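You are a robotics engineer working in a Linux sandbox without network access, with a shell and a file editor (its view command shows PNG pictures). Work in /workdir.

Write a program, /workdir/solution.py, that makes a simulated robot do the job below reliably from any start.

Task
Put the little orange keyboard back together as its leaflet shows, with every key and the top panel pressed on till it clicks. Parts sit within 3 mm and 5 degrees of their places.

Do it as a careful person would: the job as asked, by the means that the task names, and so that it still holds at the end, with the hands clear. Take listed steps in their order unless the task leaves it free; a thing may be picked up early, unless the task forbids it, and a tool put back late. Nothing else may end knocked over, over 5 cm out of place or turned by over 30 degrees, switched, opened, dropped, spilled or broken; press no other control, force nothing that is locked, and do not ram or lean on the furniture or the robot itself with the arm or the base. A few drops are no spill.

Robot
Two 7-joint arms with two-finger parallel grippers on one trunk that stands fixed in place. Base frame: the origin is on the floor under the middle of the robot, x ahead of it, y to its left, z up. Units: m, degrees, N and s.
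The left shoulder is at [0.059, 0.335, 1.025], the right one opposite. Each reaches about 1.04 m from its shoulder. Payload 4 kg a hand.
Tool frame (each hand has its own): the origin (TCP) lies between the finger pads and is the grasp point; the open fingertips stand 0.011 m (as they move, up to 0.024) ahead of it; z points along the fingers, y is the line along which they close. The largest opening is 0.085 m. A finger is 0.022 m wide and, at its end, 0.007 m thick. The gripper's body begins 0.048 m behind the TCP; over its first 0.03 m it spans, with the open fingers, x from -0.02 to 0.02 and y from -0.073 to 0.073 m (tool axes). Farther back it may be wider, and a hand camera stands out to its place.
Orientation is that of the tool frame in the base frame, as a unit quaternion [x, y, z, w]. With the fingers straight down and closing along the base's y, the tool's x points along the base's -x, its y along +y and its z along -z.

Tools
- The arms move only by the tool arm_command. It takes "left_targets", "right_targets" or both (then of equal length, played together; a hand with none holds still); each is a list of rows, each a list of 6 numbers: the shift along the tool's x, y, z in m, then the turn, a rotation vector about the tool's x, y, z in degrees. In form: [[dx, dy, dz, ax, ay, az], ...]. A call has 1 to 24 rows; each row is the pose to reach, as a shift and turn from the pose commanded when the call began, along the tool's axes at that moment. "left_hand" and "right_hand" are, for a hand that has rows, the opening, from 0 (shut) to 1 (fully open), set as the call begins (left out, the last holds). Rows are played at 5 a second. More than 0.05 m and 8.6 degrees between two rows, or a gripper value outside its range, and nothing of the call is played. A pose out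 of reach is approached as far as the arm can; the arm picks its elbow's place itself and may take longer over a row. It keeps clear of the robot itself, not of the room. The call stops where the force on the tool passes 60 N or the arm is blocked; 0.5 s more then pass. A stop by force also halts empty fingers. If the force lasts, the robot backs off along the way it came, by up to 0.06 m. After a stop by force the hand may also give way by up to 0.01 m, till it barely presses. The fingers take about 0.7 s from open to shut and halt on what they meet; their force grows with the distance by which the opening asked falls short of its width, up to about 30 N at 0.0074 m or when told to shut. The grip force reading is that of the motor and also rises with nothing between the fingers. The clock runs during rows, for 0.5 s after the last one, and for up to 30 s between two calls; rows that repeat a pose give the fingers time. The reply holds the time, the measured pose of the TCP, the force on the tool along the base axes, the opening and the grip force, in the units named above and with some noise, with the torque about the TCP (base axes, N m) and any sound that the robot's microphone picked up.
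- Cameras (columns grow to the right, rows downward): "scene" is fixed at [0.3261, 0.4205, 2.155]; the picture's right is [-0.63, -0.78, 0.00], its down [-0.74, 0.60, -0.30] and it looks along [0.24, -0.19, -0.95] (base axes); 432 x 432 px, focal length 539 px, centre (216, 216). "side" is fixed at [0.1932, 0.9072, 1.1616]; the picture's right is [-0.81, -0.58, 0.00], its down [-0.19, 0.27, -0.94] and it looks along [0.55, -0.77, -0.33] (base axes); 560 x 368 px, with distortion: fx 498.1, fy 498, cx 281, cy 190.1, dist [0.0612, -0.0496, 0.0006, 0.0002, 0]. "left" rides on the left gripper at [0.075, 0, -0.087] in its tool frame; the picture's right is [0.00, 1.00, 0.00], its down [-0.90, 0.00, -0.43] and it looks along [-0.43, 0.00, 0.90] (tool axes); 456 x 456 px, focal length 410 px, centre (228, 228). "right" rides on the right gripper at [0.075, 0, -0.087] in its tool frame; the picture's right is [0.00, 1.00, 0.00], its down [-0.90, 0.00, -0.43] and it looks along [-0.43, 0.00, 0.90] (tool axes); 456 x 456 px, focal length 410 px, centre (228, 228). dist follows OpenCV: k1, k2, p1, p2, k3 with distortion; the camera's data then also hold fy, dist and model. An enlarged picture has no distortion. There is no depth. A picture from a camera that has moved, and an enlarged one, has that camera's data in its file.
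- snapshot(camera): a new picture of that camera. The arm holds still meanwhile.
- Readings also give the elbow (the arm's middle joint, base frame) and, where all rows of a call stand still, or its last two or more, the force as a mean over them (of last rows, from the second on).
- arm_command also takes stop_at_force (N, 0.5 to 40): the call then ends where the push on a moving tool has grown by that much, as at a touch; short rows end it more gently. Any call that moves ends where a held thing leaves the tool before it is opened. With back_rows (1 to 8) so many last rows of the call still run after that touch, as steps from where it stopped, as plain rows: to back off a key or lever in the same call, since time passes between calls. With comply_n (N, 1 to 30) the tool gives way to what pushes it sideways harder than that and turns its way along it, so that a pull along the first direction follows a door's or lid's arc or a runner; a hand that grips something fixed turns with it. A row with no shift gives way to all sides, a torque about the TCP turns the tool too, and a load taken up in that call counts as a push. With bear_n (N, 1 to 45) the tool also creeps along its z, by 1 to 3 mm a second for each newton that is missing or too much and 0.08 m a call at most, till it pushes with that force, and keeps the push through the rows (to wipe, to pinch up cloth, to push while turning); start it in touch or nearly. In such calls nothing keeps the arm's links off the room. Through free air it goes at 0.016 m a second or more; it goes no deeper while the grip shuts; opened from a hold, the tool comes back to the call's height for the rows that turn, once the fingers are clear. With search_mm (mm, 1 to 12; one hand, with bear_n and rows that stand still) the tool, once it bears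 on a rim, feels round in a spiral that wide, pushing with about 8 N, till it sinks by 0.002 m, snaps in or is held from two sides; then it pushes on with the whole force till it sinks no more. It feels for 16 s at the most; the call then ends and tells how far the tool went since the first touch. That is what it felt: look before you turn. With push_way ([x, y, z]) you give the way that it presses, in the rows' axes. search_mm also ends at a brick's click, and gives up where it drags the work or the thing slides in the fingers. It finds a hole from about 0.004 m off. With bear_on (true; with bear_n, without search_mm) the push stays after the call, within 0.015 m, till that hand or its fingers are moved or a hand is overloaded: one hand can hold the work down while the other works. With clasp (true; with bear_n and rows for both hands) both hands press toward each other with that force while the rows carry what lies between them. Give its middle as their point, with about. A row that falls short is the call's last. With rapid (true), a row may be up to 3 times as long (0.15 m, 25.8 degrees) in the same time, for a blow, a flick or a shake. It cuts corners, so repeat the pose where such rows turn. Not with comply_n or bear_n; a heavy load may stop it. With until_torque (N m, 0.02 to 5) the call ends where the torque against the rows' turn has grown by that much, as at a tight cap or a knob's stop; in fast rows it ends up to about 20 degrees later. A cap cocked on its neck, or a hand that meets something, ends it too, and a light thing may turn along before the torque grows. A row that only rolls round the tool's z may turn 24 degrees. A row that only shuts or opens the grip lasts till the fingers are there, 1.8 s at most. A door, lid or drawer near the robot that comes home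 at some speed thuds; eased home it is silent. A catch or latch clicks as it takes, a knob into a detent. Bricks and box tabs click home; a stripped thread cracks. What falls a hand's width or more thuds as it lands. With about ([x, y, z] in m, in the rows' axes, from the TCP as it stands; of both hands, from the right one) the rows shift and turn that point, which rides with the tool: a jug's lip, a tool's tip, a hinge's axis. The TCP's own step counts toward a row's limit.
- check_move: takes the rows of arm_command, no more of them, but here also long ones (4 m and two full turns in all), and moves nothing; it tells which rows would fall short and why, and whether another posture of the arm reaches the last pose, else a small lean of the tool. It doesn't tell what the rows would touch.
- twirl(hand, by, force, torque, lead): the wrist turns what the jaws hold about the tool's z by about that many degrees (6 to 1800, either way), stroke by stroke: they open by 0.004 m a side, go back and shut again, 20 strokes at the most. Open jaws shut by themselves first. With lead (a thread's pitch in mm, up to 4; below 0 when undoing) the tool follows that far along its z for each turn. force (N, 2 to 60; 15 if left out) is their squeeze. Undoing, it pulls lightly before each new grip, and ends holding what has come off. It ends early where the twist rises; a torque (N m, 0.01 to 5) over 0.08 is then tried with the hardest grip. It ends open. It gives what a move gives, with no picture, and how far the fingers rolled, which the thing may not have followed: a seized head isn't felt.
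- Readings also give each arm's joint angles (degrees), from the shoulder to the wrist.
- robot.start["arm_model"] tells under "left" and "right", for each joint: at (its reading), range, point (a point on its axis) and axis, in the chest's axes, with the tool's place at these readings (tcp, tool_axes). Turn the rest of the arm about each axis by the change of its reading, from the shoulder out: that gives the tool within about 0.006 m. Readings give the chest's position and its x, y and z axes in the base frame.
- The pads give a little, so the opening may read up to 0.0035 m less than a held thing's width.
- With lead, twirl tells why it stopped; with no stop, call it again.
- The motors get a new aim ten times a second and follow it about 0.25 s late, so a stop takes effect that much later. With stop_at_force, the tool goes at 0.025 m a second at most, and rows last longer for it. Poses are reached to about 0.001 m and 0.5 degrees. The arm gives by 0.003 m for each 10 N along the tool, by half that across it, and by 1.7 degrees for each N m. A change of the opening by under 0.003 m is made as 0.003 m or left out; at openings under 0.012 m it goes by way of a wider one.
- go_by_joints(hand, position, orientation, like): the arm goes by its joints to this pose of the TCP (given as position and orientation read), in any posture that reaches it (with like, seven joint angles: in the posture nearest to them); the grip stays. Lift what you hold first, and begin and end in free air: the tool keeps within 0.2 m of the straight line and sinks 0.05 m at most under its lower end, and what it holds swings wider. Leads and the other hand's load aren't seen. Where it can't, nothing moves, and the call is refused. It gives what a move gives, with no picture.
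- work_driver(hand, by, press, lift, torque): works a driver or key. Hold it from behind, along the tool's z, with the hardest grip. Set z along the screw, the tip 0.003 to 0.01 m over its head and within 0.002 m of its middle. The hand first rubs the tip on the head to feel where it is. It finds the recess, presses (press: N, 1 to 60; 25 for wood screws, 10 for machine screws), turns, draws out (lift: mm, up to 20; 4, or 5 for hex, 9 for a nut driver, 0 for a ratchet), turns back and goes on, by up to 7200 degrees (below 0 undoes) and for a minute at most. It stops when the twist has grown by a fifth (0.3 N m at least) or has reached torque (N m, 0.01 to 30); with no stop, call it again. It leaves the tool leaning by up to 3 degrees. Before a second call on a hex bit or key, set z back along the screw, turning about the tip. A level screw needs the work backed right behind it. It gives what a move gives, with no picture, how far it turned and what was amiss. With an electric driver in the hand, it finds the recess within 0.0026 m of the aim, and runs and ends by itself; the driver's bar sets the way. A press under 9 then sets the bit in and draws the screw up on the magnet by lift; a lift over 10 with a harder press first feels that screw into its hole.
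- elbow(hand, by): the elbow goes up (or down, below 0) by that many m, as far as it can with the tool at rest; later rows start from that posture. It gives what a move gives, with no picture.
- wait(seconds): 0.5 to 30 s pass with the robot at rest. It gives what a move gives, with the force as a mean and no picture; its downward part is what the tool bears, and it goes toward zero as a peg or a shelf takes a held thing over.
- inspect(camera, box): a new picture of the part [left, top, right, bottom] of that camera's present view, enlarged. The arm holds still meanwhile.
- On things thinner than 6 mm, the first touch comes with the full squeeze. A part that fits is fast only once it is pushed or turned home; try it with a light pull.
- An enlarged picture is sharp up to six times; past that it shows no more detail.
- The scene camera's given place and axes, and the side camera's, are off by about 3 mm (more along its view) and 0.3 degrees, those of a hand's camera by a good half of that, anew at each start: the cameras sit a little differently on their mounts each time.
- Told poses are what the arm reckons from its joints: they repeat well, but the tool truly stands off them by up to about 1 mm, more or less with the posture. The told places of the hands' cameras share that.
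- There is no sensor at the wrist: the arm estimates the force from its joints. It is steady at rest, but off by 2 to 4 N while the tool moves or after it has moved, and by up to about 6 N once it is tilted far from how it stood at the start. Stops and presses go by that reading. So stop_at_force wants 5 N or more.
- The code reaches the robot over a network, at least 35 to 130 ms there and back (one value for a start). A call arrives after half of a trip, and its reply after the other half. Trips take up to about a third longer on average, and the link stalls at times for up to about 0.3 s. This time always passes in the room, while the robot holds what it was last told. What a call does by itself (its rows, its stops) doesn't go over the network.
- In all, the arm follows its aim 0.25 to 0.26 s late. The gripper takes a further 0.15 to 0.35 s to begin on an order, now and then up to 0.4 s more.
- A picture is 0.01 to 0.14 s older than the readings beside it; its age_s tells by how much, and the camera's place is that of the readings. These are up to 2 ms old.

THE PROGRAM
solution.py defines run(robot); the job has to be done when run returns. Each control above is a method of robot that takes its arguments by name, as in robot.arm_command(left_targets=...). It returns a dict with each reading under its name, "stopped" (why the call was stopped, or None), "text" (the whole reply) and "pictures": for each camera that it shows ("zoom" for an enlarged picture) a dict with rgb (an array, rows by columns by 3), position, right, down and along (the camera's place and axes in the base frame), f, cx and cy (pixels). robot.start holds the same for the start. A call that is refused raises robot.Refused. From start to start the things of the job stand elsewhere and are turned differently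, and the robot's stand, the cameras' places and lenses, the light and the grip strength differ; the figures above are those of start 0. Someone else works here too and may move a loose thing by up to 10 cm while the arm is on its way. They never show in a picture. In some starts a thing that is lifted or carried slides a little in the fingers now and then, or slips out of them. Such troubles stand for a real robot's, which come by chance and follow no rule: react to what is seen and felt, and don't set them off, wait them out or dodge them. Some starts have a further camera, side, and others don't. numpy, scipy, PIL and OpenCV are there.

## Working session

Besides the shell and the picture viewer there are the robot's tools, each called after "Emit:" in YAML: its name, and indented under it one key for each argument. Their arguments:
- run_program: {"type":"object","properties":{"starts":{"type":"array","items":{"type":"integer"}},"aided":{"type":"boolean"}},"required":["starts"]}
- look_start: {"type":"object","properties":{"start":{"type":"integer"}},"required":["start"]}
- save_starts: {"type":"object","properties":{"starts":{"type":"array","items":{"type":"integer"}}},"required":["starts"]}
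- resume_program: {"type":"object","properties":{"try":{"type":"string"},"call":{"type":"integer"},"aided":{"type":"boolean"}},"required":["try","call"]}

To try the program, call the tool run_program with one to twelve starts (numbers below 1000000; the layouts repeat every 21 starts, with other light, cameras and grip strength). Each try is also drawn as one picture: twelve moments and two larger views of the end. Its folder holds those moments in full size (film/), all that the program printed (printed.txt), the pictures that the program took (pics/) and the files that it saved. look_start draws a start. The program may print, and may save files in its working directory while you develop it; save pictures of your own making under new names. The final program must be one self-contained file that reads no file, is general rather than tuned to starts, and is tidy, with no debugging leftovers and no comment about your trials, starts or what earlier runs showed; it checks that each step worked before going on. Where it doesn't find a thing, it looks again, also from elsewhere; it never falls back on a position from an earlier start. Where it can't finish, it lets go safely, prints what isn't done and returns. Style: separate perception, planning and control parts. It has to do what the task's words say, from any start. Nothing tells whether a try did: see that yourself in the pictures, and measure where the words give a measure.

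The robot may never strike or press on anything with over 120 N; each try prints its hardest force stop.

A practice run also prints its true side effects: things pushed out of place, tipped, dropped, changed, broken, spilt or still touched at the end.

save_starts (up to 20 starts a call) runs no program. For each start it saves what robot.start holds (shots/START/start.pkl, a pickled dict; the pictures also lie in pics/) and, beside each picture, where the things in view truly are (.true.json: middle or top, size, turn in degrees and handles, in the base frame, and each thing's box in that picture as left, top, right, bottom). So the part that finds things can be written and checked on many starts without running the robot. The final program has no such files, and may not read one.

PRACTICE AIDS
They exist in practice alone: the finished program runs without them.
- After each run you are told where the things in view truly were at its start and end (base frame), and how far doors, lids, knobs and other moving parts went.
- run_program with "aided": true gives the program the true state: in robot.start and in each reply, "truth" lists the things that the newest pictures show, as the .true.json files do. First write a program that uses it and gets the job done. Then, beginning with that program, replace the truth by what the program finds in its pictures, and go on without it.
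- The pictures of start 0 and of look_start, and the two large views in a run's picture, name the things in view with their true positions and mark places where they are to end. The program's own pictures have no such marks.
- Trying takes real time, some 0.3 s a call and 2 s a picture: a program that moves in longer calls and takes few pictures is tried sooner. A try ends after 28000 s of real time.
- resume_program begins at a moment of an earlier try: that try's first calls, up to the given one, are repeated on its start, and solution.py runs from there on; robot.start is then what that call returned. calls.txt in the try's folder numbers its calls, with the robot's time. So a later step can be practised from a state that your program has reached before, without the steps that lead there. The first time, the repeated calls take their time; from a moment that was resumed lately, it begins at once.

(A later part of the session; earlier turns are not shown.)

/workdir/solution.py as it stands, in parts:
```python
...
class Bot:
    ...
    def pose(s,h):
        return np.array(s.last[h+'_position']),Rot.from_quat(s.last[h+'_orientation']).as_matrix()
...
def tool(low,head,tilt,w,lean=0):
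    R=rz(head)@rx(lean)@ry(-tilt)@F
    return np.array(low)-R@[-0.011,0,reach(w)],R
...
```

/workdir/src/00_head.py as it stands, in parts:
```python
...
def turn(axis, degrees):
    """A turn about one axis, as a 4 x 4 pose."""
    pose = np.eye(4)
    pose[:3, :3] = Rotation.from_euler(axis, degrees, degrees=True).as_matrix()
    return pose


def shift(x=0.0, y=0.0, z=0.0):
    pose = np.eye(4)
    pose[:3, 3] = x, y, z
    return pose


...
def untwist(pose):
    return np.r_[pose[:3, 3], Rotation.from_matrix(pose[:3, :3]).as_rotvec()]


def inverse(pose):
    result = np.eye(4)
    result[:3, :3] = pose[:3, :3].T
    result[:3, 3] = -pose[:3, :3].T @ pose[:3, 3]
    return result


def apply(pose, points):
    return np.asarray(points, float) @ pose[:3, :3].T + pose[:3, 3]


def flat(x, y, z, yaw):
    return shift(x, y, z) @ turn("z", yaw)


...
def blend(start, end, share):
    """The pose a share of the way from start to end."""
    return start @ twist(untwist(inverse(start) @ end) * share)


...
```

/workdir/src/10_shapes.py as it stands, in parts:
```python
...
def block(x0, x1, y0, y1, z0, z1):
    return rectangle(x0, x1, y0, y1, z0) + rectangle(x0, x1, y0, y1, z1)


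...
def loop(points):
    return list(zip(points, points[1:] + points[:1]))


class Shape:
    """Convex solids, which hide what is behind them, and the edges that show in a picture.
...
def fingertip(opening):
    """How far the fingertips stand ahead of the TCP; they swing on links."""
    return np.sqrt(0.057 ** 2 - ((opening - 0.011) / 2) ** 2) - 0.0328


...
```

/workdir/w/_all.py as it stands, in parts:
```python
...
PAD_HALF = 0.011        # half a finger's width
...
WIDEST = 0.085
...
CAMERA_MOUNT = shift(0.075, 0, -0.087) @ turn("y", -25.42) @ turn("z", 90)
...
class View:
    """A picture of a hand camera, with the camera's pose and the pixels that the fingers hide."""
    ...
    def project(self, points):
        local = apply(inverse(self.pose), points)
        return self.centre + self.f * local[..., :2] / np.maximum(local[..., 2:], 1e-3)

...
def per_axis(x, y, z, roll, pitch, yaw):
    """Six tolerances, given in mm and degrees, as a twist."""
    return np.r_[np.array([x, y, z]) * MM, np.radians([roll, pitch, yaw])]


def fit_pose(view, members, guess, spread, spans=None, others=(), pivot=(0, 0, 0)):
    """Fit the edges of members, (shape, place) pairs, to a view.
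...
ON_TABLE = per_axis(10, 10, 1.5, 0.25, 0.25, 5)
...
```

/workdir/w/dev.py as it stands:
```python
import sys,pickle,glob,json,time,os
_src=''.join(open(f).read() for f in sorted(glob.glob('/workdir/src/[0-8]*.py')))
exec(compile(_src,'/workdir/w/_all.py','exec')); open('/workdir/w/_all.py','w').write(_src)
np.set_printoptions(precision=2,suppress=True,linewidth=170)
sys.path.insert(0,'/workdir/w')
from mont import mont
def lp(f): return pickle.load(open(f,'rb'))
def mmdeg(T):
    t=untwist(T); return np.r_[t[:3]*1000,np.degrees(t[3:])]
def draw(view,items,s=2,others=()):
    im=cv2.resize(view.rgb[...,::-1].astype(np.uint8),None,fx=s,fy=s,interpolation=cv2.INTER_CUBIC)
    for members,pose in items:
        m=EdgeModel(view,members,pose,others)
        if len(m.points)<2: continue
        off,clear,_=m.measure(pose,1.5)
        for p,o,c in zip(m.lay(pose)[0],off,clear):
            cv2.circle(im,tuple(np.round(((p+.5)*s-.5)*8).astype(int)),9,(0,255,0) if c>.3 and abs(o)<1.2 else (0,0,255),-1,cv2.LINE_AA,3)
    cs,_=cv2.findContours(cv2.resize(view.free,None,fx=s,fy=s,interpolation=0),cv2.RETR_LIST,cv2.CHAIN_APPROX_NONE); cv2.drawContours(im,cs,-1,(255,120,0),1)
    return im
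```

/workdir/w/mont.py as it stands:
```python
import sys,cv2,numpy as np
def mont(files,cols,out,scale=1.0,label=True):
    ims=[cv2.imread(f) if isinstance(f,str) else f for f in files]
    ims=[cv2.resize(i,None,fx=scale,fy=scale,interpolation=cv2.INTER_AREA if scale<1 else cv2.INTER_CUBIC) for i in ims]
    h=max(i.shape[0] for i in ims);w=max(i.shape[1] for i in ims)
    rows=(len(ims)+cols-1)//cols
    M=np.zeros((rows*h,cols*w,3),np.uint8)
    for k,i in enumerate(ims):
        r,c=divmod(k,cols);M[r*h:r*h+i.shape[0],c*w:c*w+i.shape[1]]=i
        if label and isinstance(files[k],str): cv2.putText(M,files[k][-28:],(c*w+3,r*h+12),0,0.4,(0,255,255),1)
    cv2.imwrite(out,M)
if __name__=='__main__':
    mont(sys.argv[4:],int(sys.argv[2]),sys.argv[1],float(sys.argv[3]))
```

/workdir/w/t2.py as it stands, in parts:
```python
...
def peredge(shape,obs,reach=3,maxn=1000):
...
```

```bash
cd /workdir/w; rm -f a.png; python3 mont.py a.png 2 1.5 ../start0/pics/000_scene.png ../start0/pics/000_side.png ../start0/pics/000_left.png ../start0/pics/000_right.png; cat ../solution.py | sed -n 45,140p; ls ../runs/004_start0 | grep png | tr '\n' ' '; ls ../runs/006_start0 | grep png | tr '\n' ' '
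```

```text
    return np.array(low)-R@[-0.011,0,reach(w)],R
def run(robot):
    b=Bot(robot)
    b.move('left',[0.55,0.25,1.0],rz(90)@DOWN)
    b.move('left',[0.55,0.25,1.0],F)
    def sync(h='left'): b.cmd[h]=b.pose(h)
    def thing(n):
        T=robot.snapshot(camera='scene')['truth']; T=T['things'] if isinstance(T,dict) else T
        return [(t['centre'],t['yaw'],t['tilt']) for t in T if t['name']==n][0]
    def low(w,h='left'):
        p,R=b.pose(h); return p+R@[-0.011,0,reach(w)]
    c,yaw,_=thing('contact board'); c=np.array([c[0],c[1],0.74]); y=yaw+90
    b.move('left',*tool(c+[0,0,0.05],y,40,0),grip=0)
    out=[]
    for du in (-0.012,-0.009,-0.006,0.003,0.006,0.009):
        q=c+rz(y)@[du,0,0]
        b.move('left',*tool(q+[0,0,0.014],y,40,0))
        b.move('left',*tool(q,y,40,0),step=0.001,stop_at_force=5); sync(); out.append(np.round((rz(-y)@(low(0)-c))[[0,2]]*1000,1).tolist())
        b.move('left',*tool(q+[0,0,0.016],y,40,0))
    print(out)
    c,yaw,_=thing('contact board'); print(c,yaw); c=np.array([c[0],c[1],0.74]); h=yaw+180-40; w=0.042
    b.move('left',*tool(c+[0,0,0.05],0,45,w),grip=w/0.085)
    b.move('left',*tool(c+[0,0,0.05],h,45,w))
    b.move('left',*tool(c+[0,0,0.003],h,45,w),step=0.01); print(low(w),b.last['left_joint angles'],b.last['left_ft_force'])
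    b.snap('left','g0')
    p,R=b.cmd['left']
    for ww in (0.03,0.024,0.018,0):
        b.move('left',p+R[:,2]*(reach(w)-reach(ww)),R,grip=ww/0.085); print(b.last['left_gripper_width'],thing('contact board'))
    b.snap('left','g1')
    b.move('left',*tool(c+[0,0,0.06],h,45,0.013),step=0.02); print(b.last['left_gripper_width'],thing('contact board'))
    b.snap('left','g2')
    b.move('right',[0.5,-0.2,1.0],rz(90)@DOWN)
    b.move('right',[0.5,-0.2,1.0],F)
    c,yaw,_=thing('top panel'); c=np.array([c[0],c[1],0.756]); y=yaw+90; w=0.024
    b.move('right',*tool(c+[0,0,0.05],y,30,w),grip=w/0.085)
    b.snap('right','g3')
    b.move('right',*tool(c+[0,0,0.004],y,30,w))
    b.move('right',*tool(c-[0,0,0.004],y,30,w),step=0.002); print(low(w,'right'),b.last['right_ft_force'])
    b.move('right',*tool(c+[0,-0.05,-0.004],y,30,w),step=0.008); print(low(w,'right'),b.last['right_ft_force'],thing('top panel'))
    b.move('right',*tool(c+[-0.02,-0.05,-0.004],y,30,w),step=0.008); print(low(w,'right'),b.last['right_ft_force'],thing('top panel'))
    b.move('right',*tool(c+[-0.02,-0.05,0.1],y,30,w))
    b.snap('right','g4')
b0.png b0_z0.png b0_z1.png b0_z2.png b0_z3.png b1.png b1_z0.png b1_z1.png b1_z2.png b1_z3.png c0.png c0_z0.png c0_z1.png c0_z2.png c0_z3.png c1.png c1_z0.png c1_z1.png c1_z2.png c1_z3.png c2.png c2_z0.png c2_z1.png c2_z2.png c2_z3.png c3.png c3_z0.png c3_z1.png c3_z2.png c3_z3.png film.png k0.png k0_z.png k1.png k1_z.png k2.png k2_z.png w0.png w0_z0.png w0_z1.png w0_z2.png w0_z3.png C_own.png C_side.png C_under.png C_under2.png K_own.png K_side.png K_under.png K_under2.png f_front0.png f_front22.png f_front60.png f_side22.png film.png 
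```

View /workdir/w/a.png

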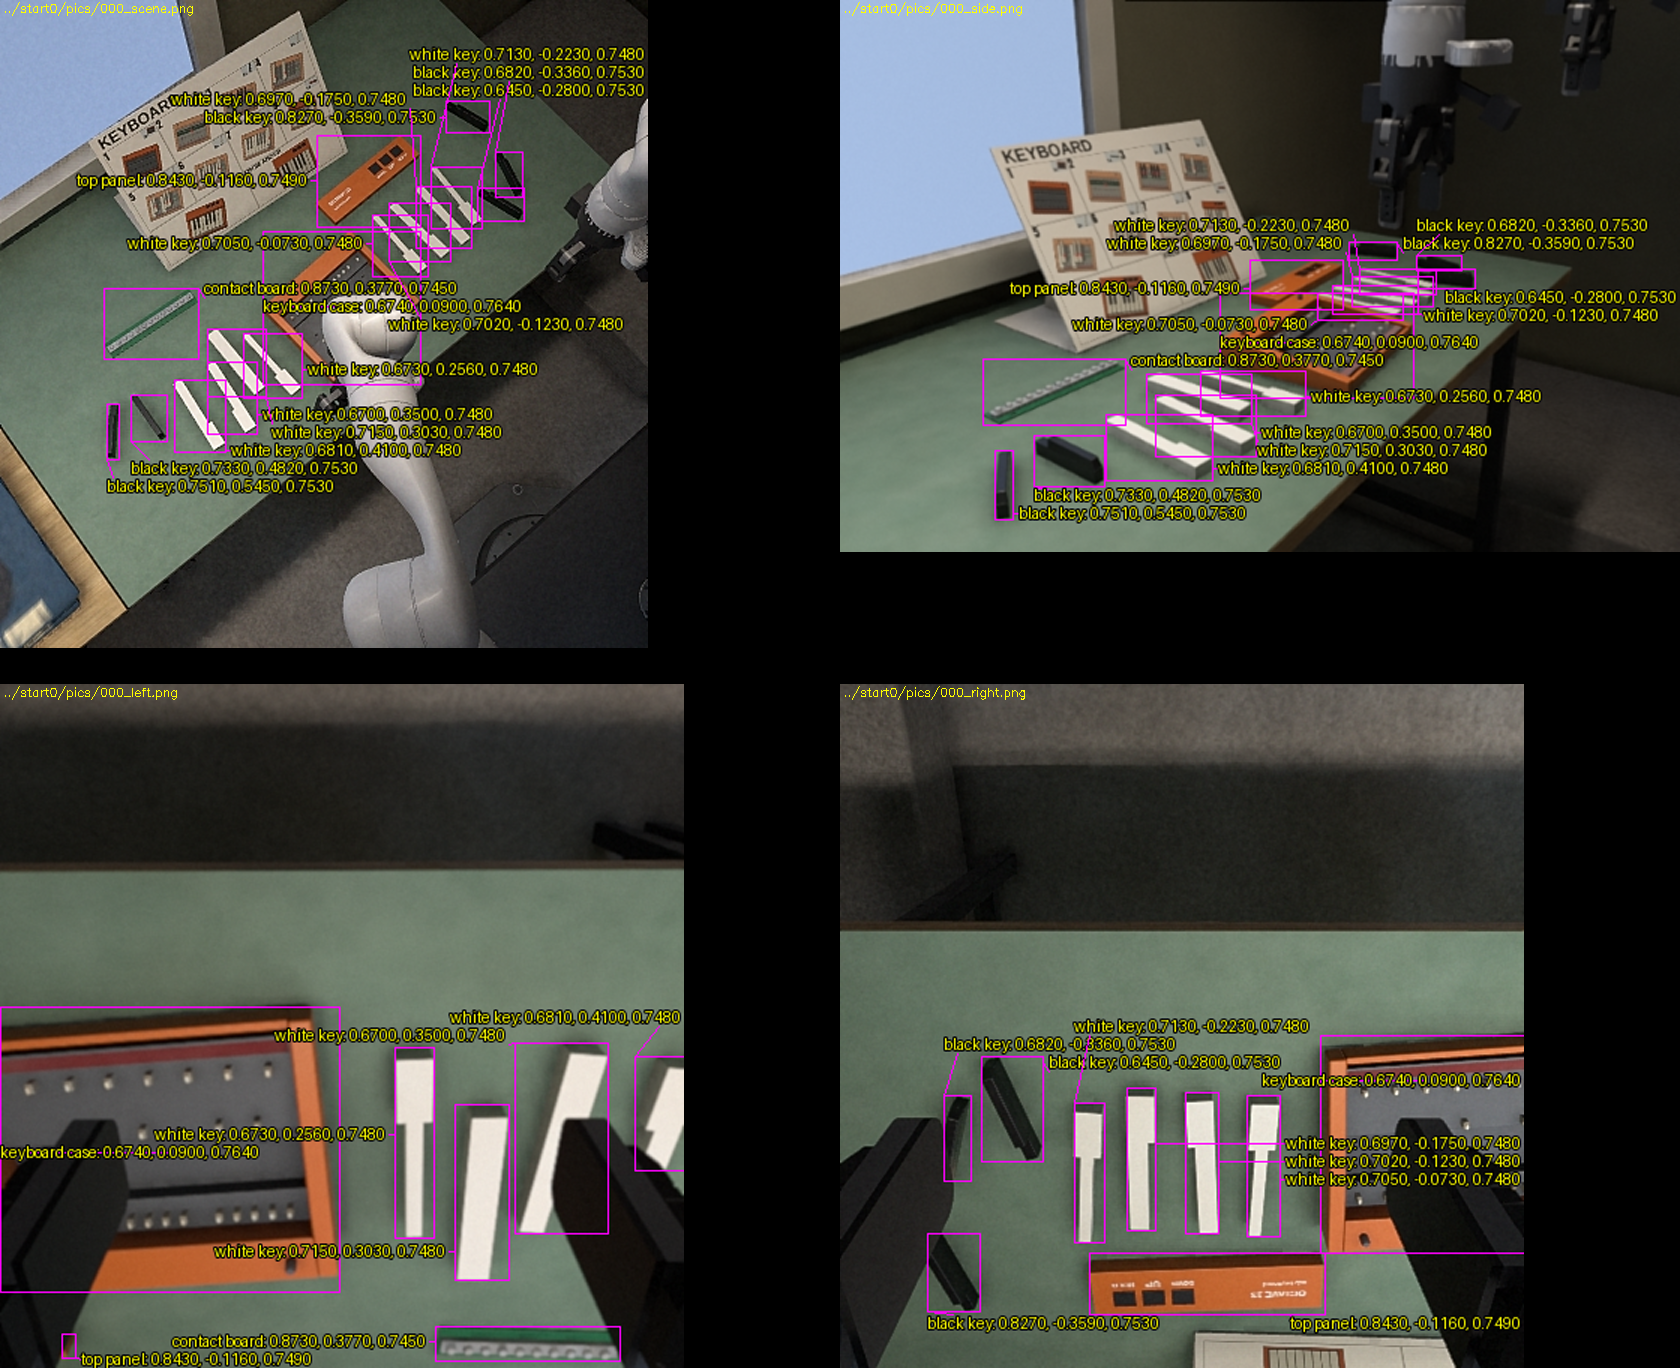

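```bash
cd /workdir; cat > src/40_plan.py <<'EOF'


# ======================================================================================
# Planning
# ======================================================================================

CAMERA_DOWN = 25.42     # at this tilt of the tool its camera looks straight down


def tool_at(point, heading, tilt, opening, lean=0.0):
    """The tool pose that has the fingertips' lowest edge at the point.

    The fingers point down and, by the tilt, toward the heading; the camera is on that side too.
    """
    attitude = turn("z", heading) @ turn("x", lean) @ turn("y", -tilt) @ turn("x", 180)
    return shift(*point) @ attitude @ shift(PAD_HALF, 0, -fingertip(opening))


def camera_at(x, y, z, heading=0.0, tilt=CAMERA_DOWN):
    """The tool pose that has the camera at this place."""
    attitude = tool_at((0, 0, 0), heading, tilt, 0)
    attitude[:3, 3] = 0
    return shift(x, y, z) @ attitude @ shift(*-CAMERA_MOUNT[:3, 3])


def raised(pose, by):
    return shift(0, 0, by) @ pose
EOF
cat > src/50_control.py <<'EOF'


# ======================================================================================
# Control
# ======================================================================================

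class Trouble(Exception):
    """A step did not work out."""


class Arm:
    """One arm with its gripper and its camera."""

    def __init__(self, robot, hand):
        self.robot, self.hand = robot, hand
        self.side = 1 if hand == "left" else -1
        self.read(robot.start)

    def read(self, reply):
        self.pose = shift(*reply[self.hand + "_position"])
        self.pose[:3, :3] = Rotation.from_quat(reply[self.hand + "_orientation"]).as_matrix()
        self.opening = reply[self.hand + "_gripper_width"]
        self.force = np.array(reply[self.hand + "_ft_force"])
        self.reply = reply

    def play(self, steps, opening=None, **options):
        """Send one call; steps are poses relative to the tool. Tells whether it ran to its end."""
        rows = [untwist(step) for step in steps]
        options[self.hand + "_targets"] = [[*map(float, row[:3]), *map(float, np.degrees(row[3:]))] for row in rows]
        if opening is not None:
            options[self.hand + "_hand"] = float(np.clip(opening / WIDEST, 0, 1))
        self.read(self.robot.arm_command(**options))
        return not self.reply["stopped"]

    def move(self, *goals, opening=None, stride=0.04, **options):
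        """Go through the goals in straight lines, easing in and out. Tells whether nothing stopped it."""
        start, poses = self.pose, []
        for origin, goal in zip((start,) + goals, goals):
            step = untwist(inverse(origin) @ goal)
            count = int(max(np.linalg.norm(step[:3]) / stride, np.degrees(np.linalg.norm(step[3:])) / 7))
            strides = np.ones(1) if count == 0 else np.r_[0.5, np.ones(count), 0.5, 0.15]
            poses += [blend(origin, goal, share) for share in strides.cumsum() / strides.sum()]
        for first in range(0, len(poses), 24):
            batch = poses[first:first + 24]
            if not self.play([inverse(start) @ pose for pose in batch], opening, **options):
                return False
            start, opening = batch[-1], None
        return True

    def nudge(self, offset, rows=1, opening=None, **options):
        """Shift the commanded pose along the base axes, also while the tool is pressed against something."""
        local = self.pose[:3, :3].T @ offset
        return self.play([shift(*local * (row + 1) / rows) for row in range(rows)], opening, **options)

    def set_opening(self, opening):
        return self.play([np.eye(4)], opening)

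    def look(self):
        reply = self.robot.snapshot(camera=self.hand)
        self.read(reply)
        return View(reply["pictures"][self.hand], self.opening)

    def park(self, opening=WIDEST):
        return self.move(camera_at(0.47, 0.5 * self.side, 1.15), opening=opening)

    def turn_camera_outward(self):
        """Half a turn of the wrist, the way that keeps its last joint within range."""
        place = (0.48, 0.36 * self.side, max(self.pose[2, 3], 1.02))
        self.move(tool_at(place, -90 * self.side, 0, WIDEST), opening=WIDEST)
        self.park()
EOF
cat > w/build.py <<'EOF'
import sys,glob,re
# usage: build.py [final] [extra.py]
final='final' in sys.argv
src=''.join(open(f).read() for f in sorted(glob.glob('/workdir/src/[0-9]*.py')))
if final:
    src=''.join(l for l in src.splitlines(True) if not l.rstrip().endswith('#DBG'))
else:
    src+='\n\n'+open('/workdir/w/dbg.py').read()
    for f in sys.argv[1:]: src+='\n\n'+open('/workdir/w/'+f).read()
compile(src,'s','exec'); open('/workdir/solution.py','w').write(src); print(len(src.splitlines()),'lines')
EOF
cat > w/dbg.py <<'EOF'
import pickle, time
np.set_printoptions(precision=2, suppress=True, linewidth=170)
def mmdeg(T):
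    t = untwist(T); return np.r_[t[:3] * 1000, np.degrees(t[3:])]
def log(*a):
    print(*[('%.3f' % x if isinstance(x, (float, np.floating)) else x) for x in a])
_look = Arm.look
_n = [0]
def _dbg_look(self):
    reply = self.robot.snapshot(camera=self.hand)
    self.read(reply)
    _n[0] += 1
    pic = dict(reply["pictures"][self.hand]); pic['opening'] = self.opening; pic['truth'] = reply.get('truth'); pic['tcp'] = self.pose
    rgb = pic['rgb']; pic['rgb'] = cv2.imencode('.png', rgb)[1]
    pickle.dump(pic, open('v%03d.pkl' % _n[0], 'wb'))
    v = View(reply["pictures"][self.hand], self.opening); v.n = _n[0]
    return v
Arm.look = _dbg_look
EOF
cat > w/e1.py <<'EOF'
def run(robot):
    L,R=Arm(robot,'left'),Arm(robot,'right')
    for a in (L,R): a.turn_camera_outward()
    for a,ys in ((L,(0.48,0.28,0.08)),(R,(-0.32,-0.12))):
        spots=[(0.60,y) for y in ys]+[(0.79,y) for y in ys[::-1]]
        for x,y in spots:
            g=camera_at(x,y,0.74+0.45); a.move(g); e=mmdeg(inverse(g)@a.pose)
            if np.abs(e).max()>1.5: log(a.hand,x,y,e,a.reply['text'][:200])
            v=a.look()
        a.park()
    T=robot.snapshot(camera='scene')['truth']; T=T['things'] if isinstance(T,dict) else T
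    for t in T:
        if t['name']=='top panel':
            x,y=t['centre'][:2]
            for dx,dy in ((-0.04,0),(-0.1,-0.08)):
                R.move(camera_at(x+dx,y+dy,0.74+0.27,0,30)); R.look()
EOF
python3 w/build.py e1.py
cat >> w/dev.py <<'EOF'
def lv(f):
    p=lp(f); p['rgb']=cv2.imdecode(p['rgb'],1); v=View(p,p['opening']); v.truth=p['truth']; v.tcp=p['tcp']; v.opening=p['opening']
    if isinstance(v.truth,dict): v.truth=v.truth['things']
    return v
EOF
```

```text
713 lines
```

Emit:
run_program:
  starts: [0,1,2,3,5,7]
  aided: true

```text
start 0: the program crashed; ended at 16 s after 6 calls; force stops 0; side effects: none; picture: runs/010_start0/film.png
truly, at the start (base frame, m): keyboard case middle [0.674, 0.09, 0.764], turned -85.0 degrees; contact board middle [0.873, 0.377, 0.745], turned -93.0 degrees; black key middle [0.733, 0.482, 0.753], turned -92.0 degrees; black key middle [0.751, 0.545, 0.753], turned -128.0 degrees; black key middle [0.645, -0.28, 0.753], turned -74.0 degrees; black key middle [0.827, -0.359, 0.753], turned -74.0 degrees; black key middle [0.682, -0.336, 0.753], turned -107.0 degrees; white key middle [0.702, -0.123, 0.748], turned -87.0 degrees; white key middle [0.673, 0.256, 0.748], turned -87.0 degrees; white key middle [0.67, 0.35, 0.748], turned -95.0 degrees; white key middle [0.681, 0.41, 0.748], turned -96.0 degrees; white key middle [0.705, -0.073, 0.748], turned -91.0 degrees; white key middle [0.713, -0.223, 0.748], turned -95.0 degrees; white key middle [0.697, -0.175, 0.748], turned -91.0 degrees; white key middle [0.715, 0.303, 0.748], turned -89.0 degrees; top panel middle [0.843, -0.116, 0.749], turned -87.0 degrees
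truly, at the end (base frame, m): keyboard case middle [0.674, 0.09, 0.764], turned -85.0 degrees; contact board middle [0.873, 0.377, 0.745], turned -93.0 degrees; black key middle [0.733, 0.482, 0.753], turned -92.0 degrees; black key middle [0.751, 0.545, 0.753], turned -128.0 degrees; black key middle [0.645, -0.28, 0.753], turned -74.0 degrees; black key middle [0.827, -0.359, 0.753], turned -74.0 degrees; black key middle [0.682, -0.336, 0.753], turned -107.0 degrees; white key middle [0.702, -0.123, 0.748], turned -87.0 degrees; white key middle [0.673, 0.256, 0.748], turned -87.0 degrees; white key middle [0.67, 0.35, 0.748], turned -95.0 degrees; white key middle [0.681, 0.41, 0.748], turned -96.0 degrees; white key middle [0.705, -0.073, 0.748], turned -91.0 degrees; white key middle [0.713, -0.223, 0.748], turned -95.0 degrees; white key middle [0.697, -0.175, 0.748], turned -91.0 degrees; white key middle [0.715, 0.303, 0.748], turned -89.0 degrees; top panel middle [0.843, -0.116, 0.749], turned -87.0 degrees
Traceback (most recent call last):
  File "solution.py", line 706, in run
    v=a.look()
  File "solution.py", line 688, in _dbg_look
    self.read(reply)
    ~~~~~~~~~^^^^^^^
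  File "solution.py", line 625, in read
    self.pose = shift(*reply[self.hand + "_position"])
                       ~~~~~^^^^^^^^^^^^^^^^^^^^^^^^^
KeyError: 'left_position'

start 1: the program crashed; ended at 17 s after 6 calls; force stops 0; side effects: none; picture: runs/010_start1/film.png
truly, at the start (base frame, m): keyboard case middle [0.714, 0.081, 0.764], turned -89.0 degrees; contact board middle [0.834, 0.367, 0.745], turned -96.0 degrees; black key middle [0.735, 0.477, 0.753], turned -79.0 degrees; black key middle [0.616, 0.523, 0.753], turned -55.0 degrees; black key middle [0.647, -0.265, 0.753], turned -101.0 degrees; black key middle [0.692, -0.333, 0.753], turned -89.0 degrees; black key middle [0.588, -0.386, 0.753], turned -60.0 degrees; white key middle [0.728, -0.119, 0.748], turned -85.0 degrees; white key middle [0.665, 0.248, 0.748], turned -82.0 degrees; white key middle [0.716, 0.349, 0.748], turned -90.0 degrees; white key middle [0.648, 0.406, 0.748], turned -97.0 degrees; white key middle [0.727, -0.068, 0.748], turned -87.0 degrees; white key middle [0.707, -0.217, 0.748], turned -94.0 degrees; white key middle [0.669, -0.166, 0.748], turned -89.0 degrees; white key middle [0.715, 0.303, 0.748], turned -89.0 degrees; top panel middle [0.882, -0.204, 0.749], turned -70.0 degrees
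truly, at the end (base frame, m): keyboard case middle [0.714, 0.081, 0.764], turned -89.0 degrees; contact board middle [0.834, 0.367, 0.745], turned -96.0 degrees; black key middle [0.735, 0.477, 0.753], turned -79.0 degrees; black key middle [0.616, 0.523, 0.753], turned -55.0 degrees; black key middle [0.647, -0.265, 0.753], turned -101.0 degrees; black key middle [0.692, -0.333, 0.753], turned -89.0 degrees; black key middle [0.588, -0.386, 0.753], turned -60.0 degrees; white key middle [0.728, -0.119, 0.748], turned -85.0 degrees; white key middle [0.665, 0.248, 0.748], turned -82.0 degrees; white key middle [0.716, 0.349, 0.748], turned -90.0 degrees; white key middle [0.648, 0.406, 0.748], turned -97.0 degrees; white key middle [0.727, -0.068, 0.748], turned -87.0 degrees; white key middle [0.707, -0.217, 0.748], turned -94.0 degrees; white key middle [0.669, -0.166, 0.748], turned -89.0 degrees; white key middle [0.715, 0.303, 0.748], turned -89.0 degrees; top panel middle [0.882, -0.204, 0.749], turned -70.0 degrees
left 0.600 0.480 [-0.06  0.7   2.22 -0.25 -0.35  0.06] time: 16.5
left_position: [0.5705, 0.4793, 1.0772]
left_orientation: [0.976, -0.001, 0.217, 0.002]
left_ft_force: [0.3, -1.6, 2.4]
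left_torque: [0.37, 0.09, 0.04]
left_gripper_width: 0.085
left_grasp_
Traceback (most recent call last):
  File "solution.py", line 706, in run
    v=a.look()
  File "solution.py", line 688, in _dbg_look
    self.read(reply)
    ~~~~~~~~~^^^^^^^
  File "solution.py", line 625, in read
    self.pose = shift(*reply[self.hand + "_position"])
                       ~~~~~^^^^^^^^^^^^^^^^^^^^^^^^^
KeyError: 'left_position'

start 2: the program crashed; ended at 17 s after 6 calls; force stops 0; side effects: none; picture: runs/010_start2/film.png
truly, at the start (base frame, m): keyboard case middle [0.698, 0.085, 0.764], turned -87.0 degrees; contact board middle [0.857, 0.366, 0.745], turned -98.0 degrees; black key middle [0.728, 0.476, 0.753], turned -84.0 degrees; black key middle [0.701, 0.555, 0.753], turned -102.0 degrees; black key middle [0.721, -0.28, 0.753], turned -98.0 degrees; black key middle [0.737, -0.315, 0.753], turned -92.0 degrees; black key middle [0.769, -0.387, 0.753], turned -111.0 degrees; white key middle [0.7, -0.122, 0.748], turned -98.0 degrees; white key middle [0.723, 0.244, 0.748], turned -76.0 degrees; white key middle [0.703, 0.366, 0.748], turned -86.0 degrees; white key middle [0.651, 0.418, 0.748], turned -88.0 degrees; white key middle [0.731, -0.071, 0.748], turned -90.0 degrees; white key middle [0.681, -0.231, 0.748], turned -84.0 degrees; white key middle [0.698, -0.179, 0.748], turned -85.0 degrees; white key middle [0.732, 0.315, 0.748], turned -85.0 degrees; top panel middle [0.849, -0.211, 0.749], turned -89.0 degrees
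truly, at the end (base frame, m): keyboard case middle [0.698, 0.085, 0.764], turned -87.0 degrees; contact board middle [0.857, 0.366, 0.745], turned -98.0 degrees; black key middle [0.728, 0.476, 0.753], turned -84.0 degrees; black key middle [0.701, 0.555, 0.753], turned -102.0 degrees; black key middle [0.721, -0.28, 0.753], turned -98.0 degrees; black key middle [0.737, -0.315, 0.753], turned -92.0 degrees; black key middle [0.769, -0.387, 0.753], turned -111.0 degrees; white key middle [0.7, -0.122, 0.748], turned -98.0 degrees; white key middle [0.723, 0.244, 0.748], turned -76.0 degrees; white key middle [0.703, 0.366, 0.748], turned -86.0 degrees; white key middle [0.651, 0.418, 0.748], turned -88.0 degrees; white key middle [0.731, -0.071, 0.748], turned -90.0 degrees; white key middle [0.681, -0.231, 0.748], turned -84.0 degrees; white key middle [0.698, -0.179, 0.748], turned -85.0 degrees; white key middle [0.732, 0.315, 0.748], turned -85.0 degrees; top panel middle [0.849, -0.211, 0.749], turned -89.0 degrees
Traceback (most recent call last):
  File "solution.py", line 706, in run
    v=a.look()
  File "solution.py", line 688, in _dbg_look
    self.read(reply)
    ~~~~~~~~~^^^^^^^
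  File "solution.py", line 625, in read
    self.pose = shift(*reply[self.hand + "_position"])
                       ~~~~~^^^^^^^^^^^^^^^^^^^^^^^^^
KeyError: 'left_position'

start 3: the program crashed; ended at 17 s after 6 calls; force stops 0; side effects: none; picture: runs/010_start3/film.png
truly, at the start (base frame, m): keyboard case middle [0.7, 0.104, 0.764], turned -92.0 degrees; contact board middle [0.841, 0.317, 0.745], turned -93.0 degrees; black key middle [0.763, 0.483, 0.753], turned -87.0 degrees; black key middle [0.632, 0.506, 0.753], turned -101.0 degrees; black key middle [0.603, -0.308, 0.753], turned -115.0 degrees; black key middle [0.76, -0.316, 0.753], turned -70.0 degrees; black key middle [0.738, -0.41, 0.753], turned -110.0 degrees; white key middle [0.703, -0.121, 0.748], turned -86.0 degrees; white key middle [0.712, 0.257, 0.748], turned -88.0 degrees; white key middle [0.624, 0.362, 0.748], turned -95.0 degrees; white key middle [0.694, 0.411, 0.748], turned -91.0 degrees; white key middle [0.723, -0.059, 0.748], turned -93.0 degrees; white key middle [0.67, -0.229, 0.748], turned -77.0 degrees; white key middle [0.711, -0.172, 0.748], turned -90.0 degrees; white key middle [0.652, 0.316, 0.748], turned -89.0 degrees; top panel middle [0.854, -0.15, 0.749], turned -90.0 degrees
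truly, at the end (base frame, m): keyboard case middle [0.7, 0.104, 0.764], turned -92.0 degrees; contact board middle [0.841, 0.317, 0.745], turned -93.0 degrees; black key middle [0.763, 0.483, 0.753], turned -87.0 degrees; black key middle [0.632, 0.506, 0.753], turned -101.0 degrees; black key middle [0.603, -0.308, 0.753], turned -115.0 degrees; black key middle [0.76, -0.316, 0.753], turned -70.0 degrees; black key middle [0.738, -0.41, 0.753], turned -110.0 degrees; white key middle [0.703, -0.121, 0.748], turned -86.0 degrees; white key middle [0.712, 0.257, 0.748], turned -88.0 degrees; white key middle [0.624, 0.362, 0.748], turned -95.0 degrees; white key middle [0.694, 0.411, 0.748], turned -91.0 degrees; white key middle [0.723, -0.059, 0.748], turned -93.0 degrees; white key middle [0.67, -0.229, 0.748], turned -77.0 degrees; white key middle [0.711, -0.172, 0.748], turned -90.0 degrees; white key middle [0.652, 0.316, 0.748], turned -89.0 degrees; top panel middle [0.854, -0.15, 0.749], turned -90.0 degrees
Traceback (most recent call last):
  File "solution.py", line 706, in run
    v=a.look()
  File "solution.py", line 688, in _dbg_look
    self.read(reply)
    ~~~~~~~~~^^^^^^^
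  File "solution.py", line 625, in read
    self.pose = shift(*reply[self.hand + "_position"])
                       ~~~~~^^^^^^^^^^^^^^^^^^^^^^^^^
KeyError: 'left_position'

start 5: the program crashed; ended at 17 s after 6 calls; force stops 0; side effects: none; picture: runs/010_start5/film.png
truly, at the start (base frame, m): keyboard case middle [0.726, 0.081, 0.764], turned -91.0 degrees; contact board middle [0.864, 0.247, 0.745], turned -82.0 degrees; black key middle [0.63, 0.464, 0.753], turned -84.0 degrees; black key middle [0.615, 0.515, 0.753], turned -93.0 degrees; black key middle [0.724, -0.269, 0.753], turned -80.0 degrees; black key middle [0.741, -0.316, 0.753], turned -75.0 degrees; black key middle [0.664, -0.369, 0.753], turned -89.0 degrees; white key middle [0.728, -0.122, 0.748], turned -89.0 degrees; white key middle [0.738, 0.253, 0.748], turned -86.0 degrees; white key middle [0.742, 0.371, 0.748], turned -89.0 degrees; white key middle [0.698, 0.419, 0.748], turned -97.0 degrees; white key middle [0.693, -0.074, 0.748], turned -89.0 degrees; white key middle [0.711, -0.224, 0.748], turned -92.0 degrees; white key middle [0.701, -0.181, 0.748], turned -90.0 degrees; white key middle [0.732, 0.331, 0.748], turned -90.0 degrees; top panel middle [0.875, -0.211, 0.749], turned -95.0 degrees
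truly, at the end (base frame, m): keyboard case middle [0.726, 0.081, 0.764], turned -91.0 degrees; contact board middle [0.864, 0.247, 0.745], turned -82.0 degrees; black key middle [0.63, 0.464, 0.753], turned -84.0 degrees; black key middle [0.615, 0.515, 0.753], turned -93.0 degrees; black key middle [0.724, -0.269, 0.753], turned -80.0 degrees; black key middle [0.741, -0.316, 0.753], turned -75.0 degrees; black key middle [0.664, -0.369, 0.753], turned -89.0 degrees; white key middle [0.728, -0.122, 0.748], turned -89.0 degrees; white key middle [0.738, 0.253, 0.748], turned -86.0 degrees; white key middle [0.742, 0.371, 0.748], turned -89.0 degrees; white key middle [0.698, 0.419, 0.748], turned -97.0 degrees; white key middle [0.693, -0.074, 0.748], turned -89.0 degrees; white key middle [0.711, -0.224, 0.748], turned -92.0 degrees; white key middle [0.701, -0.181, 0.748], turned -90.0 degrees; white key middle [0.732, 0.331, 0.748], turned -90.0 degrees; top panel middle [0.875, -0.211, 0.749], turned -95.0 degrees
Traceback (most recent call last):
  File "solution.py", line 706, in run
    v=a.look()
  File "solution.py", line 688, in _dbg_look
    self.read(reply)
    ~~~~~~~~~^^^^^^^
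  File "solution.py", line 625, in read
    self.pose = shift(*reply[self.hand + "_position"])
                       ~~~~~^^^^^^^^^^^^^^^^^^^^^^^^^
KeyError: 'left_position'

start 7: the program crashed; ended at 17 s after 6 calls; force stops 0; side effects: none; picture: runs/010_start7/film.png
truly, at the start (base frame, m): keyboard case middle [0.689, 0.081, 0.764], turned -92.0 degrees; contact board middle [0.83, 0.316, 0.745], turned -85.0 degrees; black key middle [0.661, 0.462, 0.753], turned -72.0 degrees; black key middle [0.635, 0.525, 0.753], turned -95.0 degrees; black key middle [0.7, -0.277, 0.753], turned -93.0 degrees; black key middle [0.71, -0.324, 0.753], turned -75.0 degrees; black key middle [0.593, -0.365, 0.753], turned -95.0 degrees; white key middle [0.647, -0.124, 0.748], turned -94.0 degrees; white key middle [0.662, 0.247, 0.748], turned -101.0 degrees; white key middle [0.676, 0.36, 0.748], turned -86.0 degrees; white key middle [0.718, 0.409, 0.748], turned -96.0 degrees; white key middle [0.764, -0.073, 0.748], turned -92.0 degrees; white key middle [0.679, -0.235, 0.748], turned -85.0 degrees; white key middle [0.638, -0.17, 0.748], turned -92.0 degrees; white key middle [0.712, 0.309, 0.748], turned -96.0 degrees; top panel middle [0.849, -0.224, 0.749], turned -91.0 degrees
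truly, at the end (base frame, m): keyboard case middle [0.689, 0.081, 0.764], turned -92.0 degrees; contact board middle [0.83, 0.316, 0.745], turned -85.0 degrees; black key middle [0.661, 0.462, 0.753], turned -72.0 degrees; black key middle [0.635, 0.525, 0.753], turned -95.0 degrees; black key middle [0.7, -0.277, 0.753], turned -93.0 degrees; black key middle [0.71, -0.324, 0.753], turned -75.0 degrees; black key middle [0.593, -0.365, 0.753], turned -95.0 degrees; white key middle [0.647, -0.124, 0.748], turned -94.0 degrees; white key middle [0.662, 0.247, 0.748], turned -101.0 degrees; white key middle [0.676, 0.36, 0.748], turned -86.0 degrees; white key middle [0.718, 0.409, 0.748], turned -96.0 degrees; white key middle [0.764, -0.073, 0.748], turned -92.0 degrees; white key middle [0.679, -0.235, 0.748], turned -85.0 degrees; white key middle [0.638, -0.17, 0.748], turned -92.0 degrees; white key middle [0.712, 0.309, 0.748], turned -96.0 degrees; top panel middle [0.849, -0.224, 0.749], turned -91.0 degrees
Traceback (most recent call last):
  File "solution.py", line 706, in run
    v=a.look()
  File "solution.py", line 688, in _dbg_look
    self.read(reply)
    ~~~~~~~~~^^^^^^^
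  File "solution.py", line 625, in read
    self.pose = shift(*reply[self.hand + "_position"])
                       ~~~~~^^^^^^^^^^^^^^^^^^^^^^^^^
KeyError: 'left_position'
```

```bash
cd /workdir; python3 - <<'EOF'
import re
s=open('src/50_control.py').read()
s=s.replace('''        reply = self.robot.snapshot(camera=self.hand)
        self.read(reply)
        return View(reply["pictures"][self.hand], self.opening)''','''        return View(self.robot.snapshot(camera=self.hand)["pictures"][self.hand], self.opening)''')
open('src/50_control.py','w').write(s)
s=open('w/dbg.py').read()
s=s.replace("    self.read(reply)\n","")
open('w/dbg.py','w').write(s)
s=open('w/e1.py').read()
s=s.replace("if np.abs(e).max()>1.5: log(a.hand,x,y,e,a.reply['text'][:200])\n            v=a.look()","v=a.look()\n            if np.abs(e).max()>1.5: log(a.hand,x,y,e,mmdeg(inverse(g)@v.tool))")
open('w/e1.py','w').write(s)
EOF
python3 w/build.py e1.py
```

```text
710 lines
```

Emit:
run_program:
  starts: [1]
  aided: true

```text
start 1: the program ran to its end; ended at 47 s after 31 calls; force stops 0; side effects: none; picture: runs/011_start1/film.png
truly, at the start (base frame, m): keyboard case middle [0.714, 0.081, 0.764], turned -89.0 degrees; contact board middle [0.834, 0.367, 0.745], turned -96.0 degrees; black key middle [0.735, 0.477, 0.753], turned -79.0 degrees; black key middle [0.616, 0.523, 0.753], turned -55.0 degrees; black key middle [0.647, -0.265, 0.753], turned -101.0 degrees; black key middle [0.692, -0.333, 0.753], turned -89.0 degrees; black key middle [0.588, -0.386, 0.753], turned -60.0 degrees; white key middle [0.728, -0.119, 0.748], turned -85.0 degrees; white key middle [0.665, 0.248, 0.748], turned -82.0 degrees; white key middle [0.716, 0.349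, 0.748], turned -90.0 degrees; white key middle [0.648, 0.406, 0.748], turned -97.0 degrees; white key middle [0.727, -0.068, 0.748], turned -87.0 degrees; white key middle [0.707, -0.217, 0.748], turned -94.0 degrees; white key middle [0.669, -0.166, 0.748], turned -89.0 degrees; white key middle [0.715, 0.303, 0.748], turned -89.0 degrees; top panel middle [0.882, -0.204, 0.749], turned -70.0 degrees
truly, at the end (base frame, m): keyboard case middle [0.714, 0.081, 0.764], turned -89.0 degrees; contact board middle [0.834, 0.367, 0.745], turned -96.0 degrees; black key middle [0.735, 0.477, 0.753], turned -79.0 degrees; black key middle [0.616, 0.523, 0.753], turned -55.0 degrees; black key middle [0.647, -0.265, 0.753], turned -101.0 degrees; black key middle [0.692, -0.333, 0.753], turned -89.0 degrees; black key middle [0.588, -0.386, 0.753], turned -60.0 degrees; white key middle [0.728, -0.119, 0.748], turned -85.0 degrees; white key middle [0.665, 0.248, 0.748], turned -82.0 degrees; white key middle [0.716, 0.349, 0.748], turned -90.0 degrees; white key middle [0.648, 0.406, 0.748], turned -97.0 degrees; white key middle [0.727, -0.068, 0.748], turned -87.0 degrees; white key middle [0.707, -0.217, 0.748], turned -94.0 degrees; white key middle [0.669, -0.166, 0.748], turned -89.0 degrees; white key middle [0.715, 0.303, 0.748], turned -89.0 degrees; top panel middle [0.882, -0.204, 0.749], turned -70.0 degrees
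left 0.790 0.480 [-0.12  0.6   1.86 -0.22 -0.01 -0.05] [-0.4   0.39  1.3  -0.2  -0.11  0.09]
right 0.600 -0.320 [ 0.46 -0.1   1.58 -0.19 -0.13  0.31] [ 1.16  0.84  1.53 -0.11 -0.21  0.25]
```

```bash
cd /workdir; ls runs/011_start1 runs/011_start1/pics | head -60 | tr '\n' ' '
```

```text
runs/011_start1: calls.txt film film.png pics printed.txt solution.py v001.pkl v002.pkl v003.pkl v004.pkl v005.pkl v006.pkl v007.pkl v008.pkl v009.pkl v010.pkl v011.pkl v012.pkl  runs/011_start1/pics: 000_left.json 000_left.png 000_right.json 000_right.png 000_scene.json 000_scene.png 000_side.json 000_side.png 008_left.json 008_left.png 010_left.json 010_left.png 013_left.json 013_left.png 015_left.json 015_left.png 017_left.json 017_left.png 020_left.json 020_left.png 024_right.json 024_right.png 026_right.json 026_right.png 028_right.json 028_right.png 031_right.json 031_right.png 033_scene.json 033_scene.png 035_right.json 035_right.png 038_right.json 038_right.png 
```

```bash
cd /workdir/w; rm -f a.png; python3 - <<'EOF'
from dev import *
V=[lv(f) for f in sorted(glob.glob('../runs/011_start1/v*.pkl'))]
mont([draw(v,[],1) for v in V],4,'a.png')
EOF
```

```text
(no output)
```

View /workdir/w/a.png

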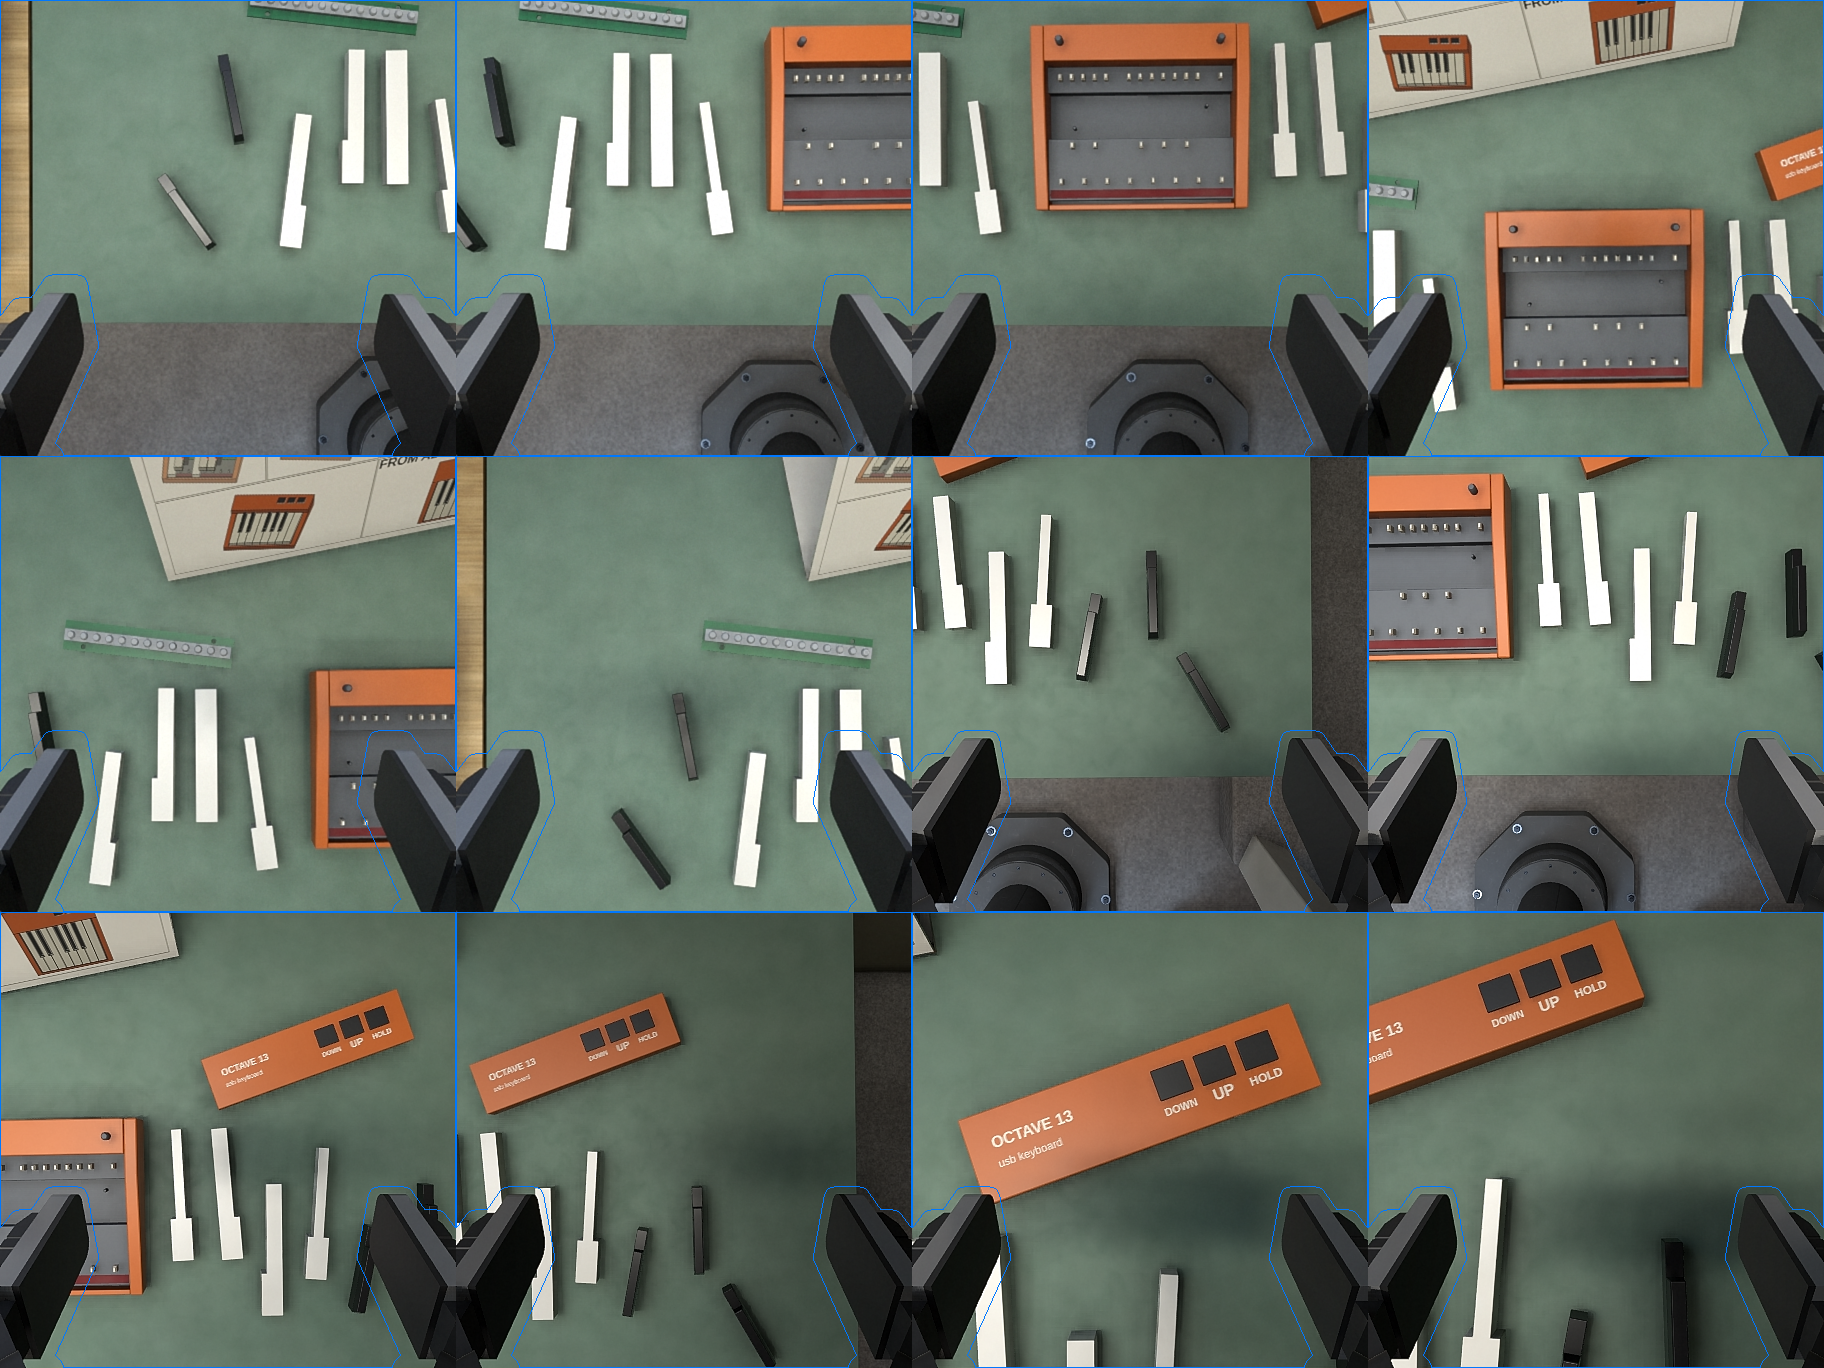

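```bash
cd /workdir/w; rm -f a.png; cat >> dev.py <<'EOF'
def rectify(v,pose,z,xr,yr,s=5,grid=10):
    X,Y=np.meshgrid(np.arange(xr[1],xr[0],-1/s),np.arange(yr[1],yr[0],-1/s),indexing='ij')
    P=apply(pose,np.dstack([X,Y,np.full_like(X,z)])/1000)
    px=v.project(P).astype(np.float32); im=cv2.remap(v.rgb,px[...,0],px[...,1],cv2.INTER_CUBIC).clip(0,255).astype(np.uint8)[...,::-1].copy()
    for x in range(int(np.ceil(xr[0]/grid))*grid,xr[1],grid):
        for y in range(int(np.ceil(yr[0]/grid))*grid,yr[1],grid):
            cv2.drawMarker(im,(int((yr[1]-y)*s),int((xr[1]-x)*s)),(255,255,0) if x and y else (0,0,255),0,5)
    return im
EOF
python3 - <<'EOF'
from dev import *
from t2 import peredge
body=block(-28,28,-110,110,0,16)
sh=Shape([body],loop(body[4:])+loop(body[:4]),'orange',[body[4:]])
ims=[];obs=[]
for n in (11,12,9,10):
    v=lv(f'../runs/011_start1/v{n:03d}.pkl')
    f=fit_pose(v,[(sh,np.eye(4))],flat(0.882,-0.204,0.74,20),ON_TABLE,per_axis(8,8,0,0,0,3)); print(mmdeg(f.pose),f.support)
    obs.append((v,f.pose))
    if n>10: ims.append(rectify(v,f.pose,19,(-40,40),(-120,120),7))
peredge(sh,obs)
mont(ims,1,'a.png')
EOF
```

```text
[ 885.11 -205.02  739.52   -0.03   -0.11   20.01] 0.9196787
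[ 885.36 -204.21  738.35   -0.02    0.     20.15] 1.0
[ 885.38 -205.7   739.67   -0.11   -0.07   20.05] 0.98913044
[ 884.56 -205.04  737.98    0.01    0.04   20.08] 1.0
0 [   0. -110.   16.] t [1. 0. 0.] d [0.   0.   0.29] n 4 rms 0.06
1 [28.  0. 16.] t [0. 1. 0.] d [-0.65 -0.    0.97] n 4 rms 0.08
2 [ -0. 110.  16.] t [-1.  0.  0.] d [0.   0.16 0.24] n 3 rms 0.18
3 [-28.  -0.  16.] t [ 0. -1.  0.] d [ 0.03  0.   -0.07] n 4 rms 0.02
6 [ -0. 110.   0.] t [-1.  0.  0.] d [ 0.    0.08 -0.  ] n 1 rms 0.00
7 [-28.  -0.   0.] t [ 0. -1.  0.] d [ 0.88  0.   -2.28] n 4 rms 0.24
```

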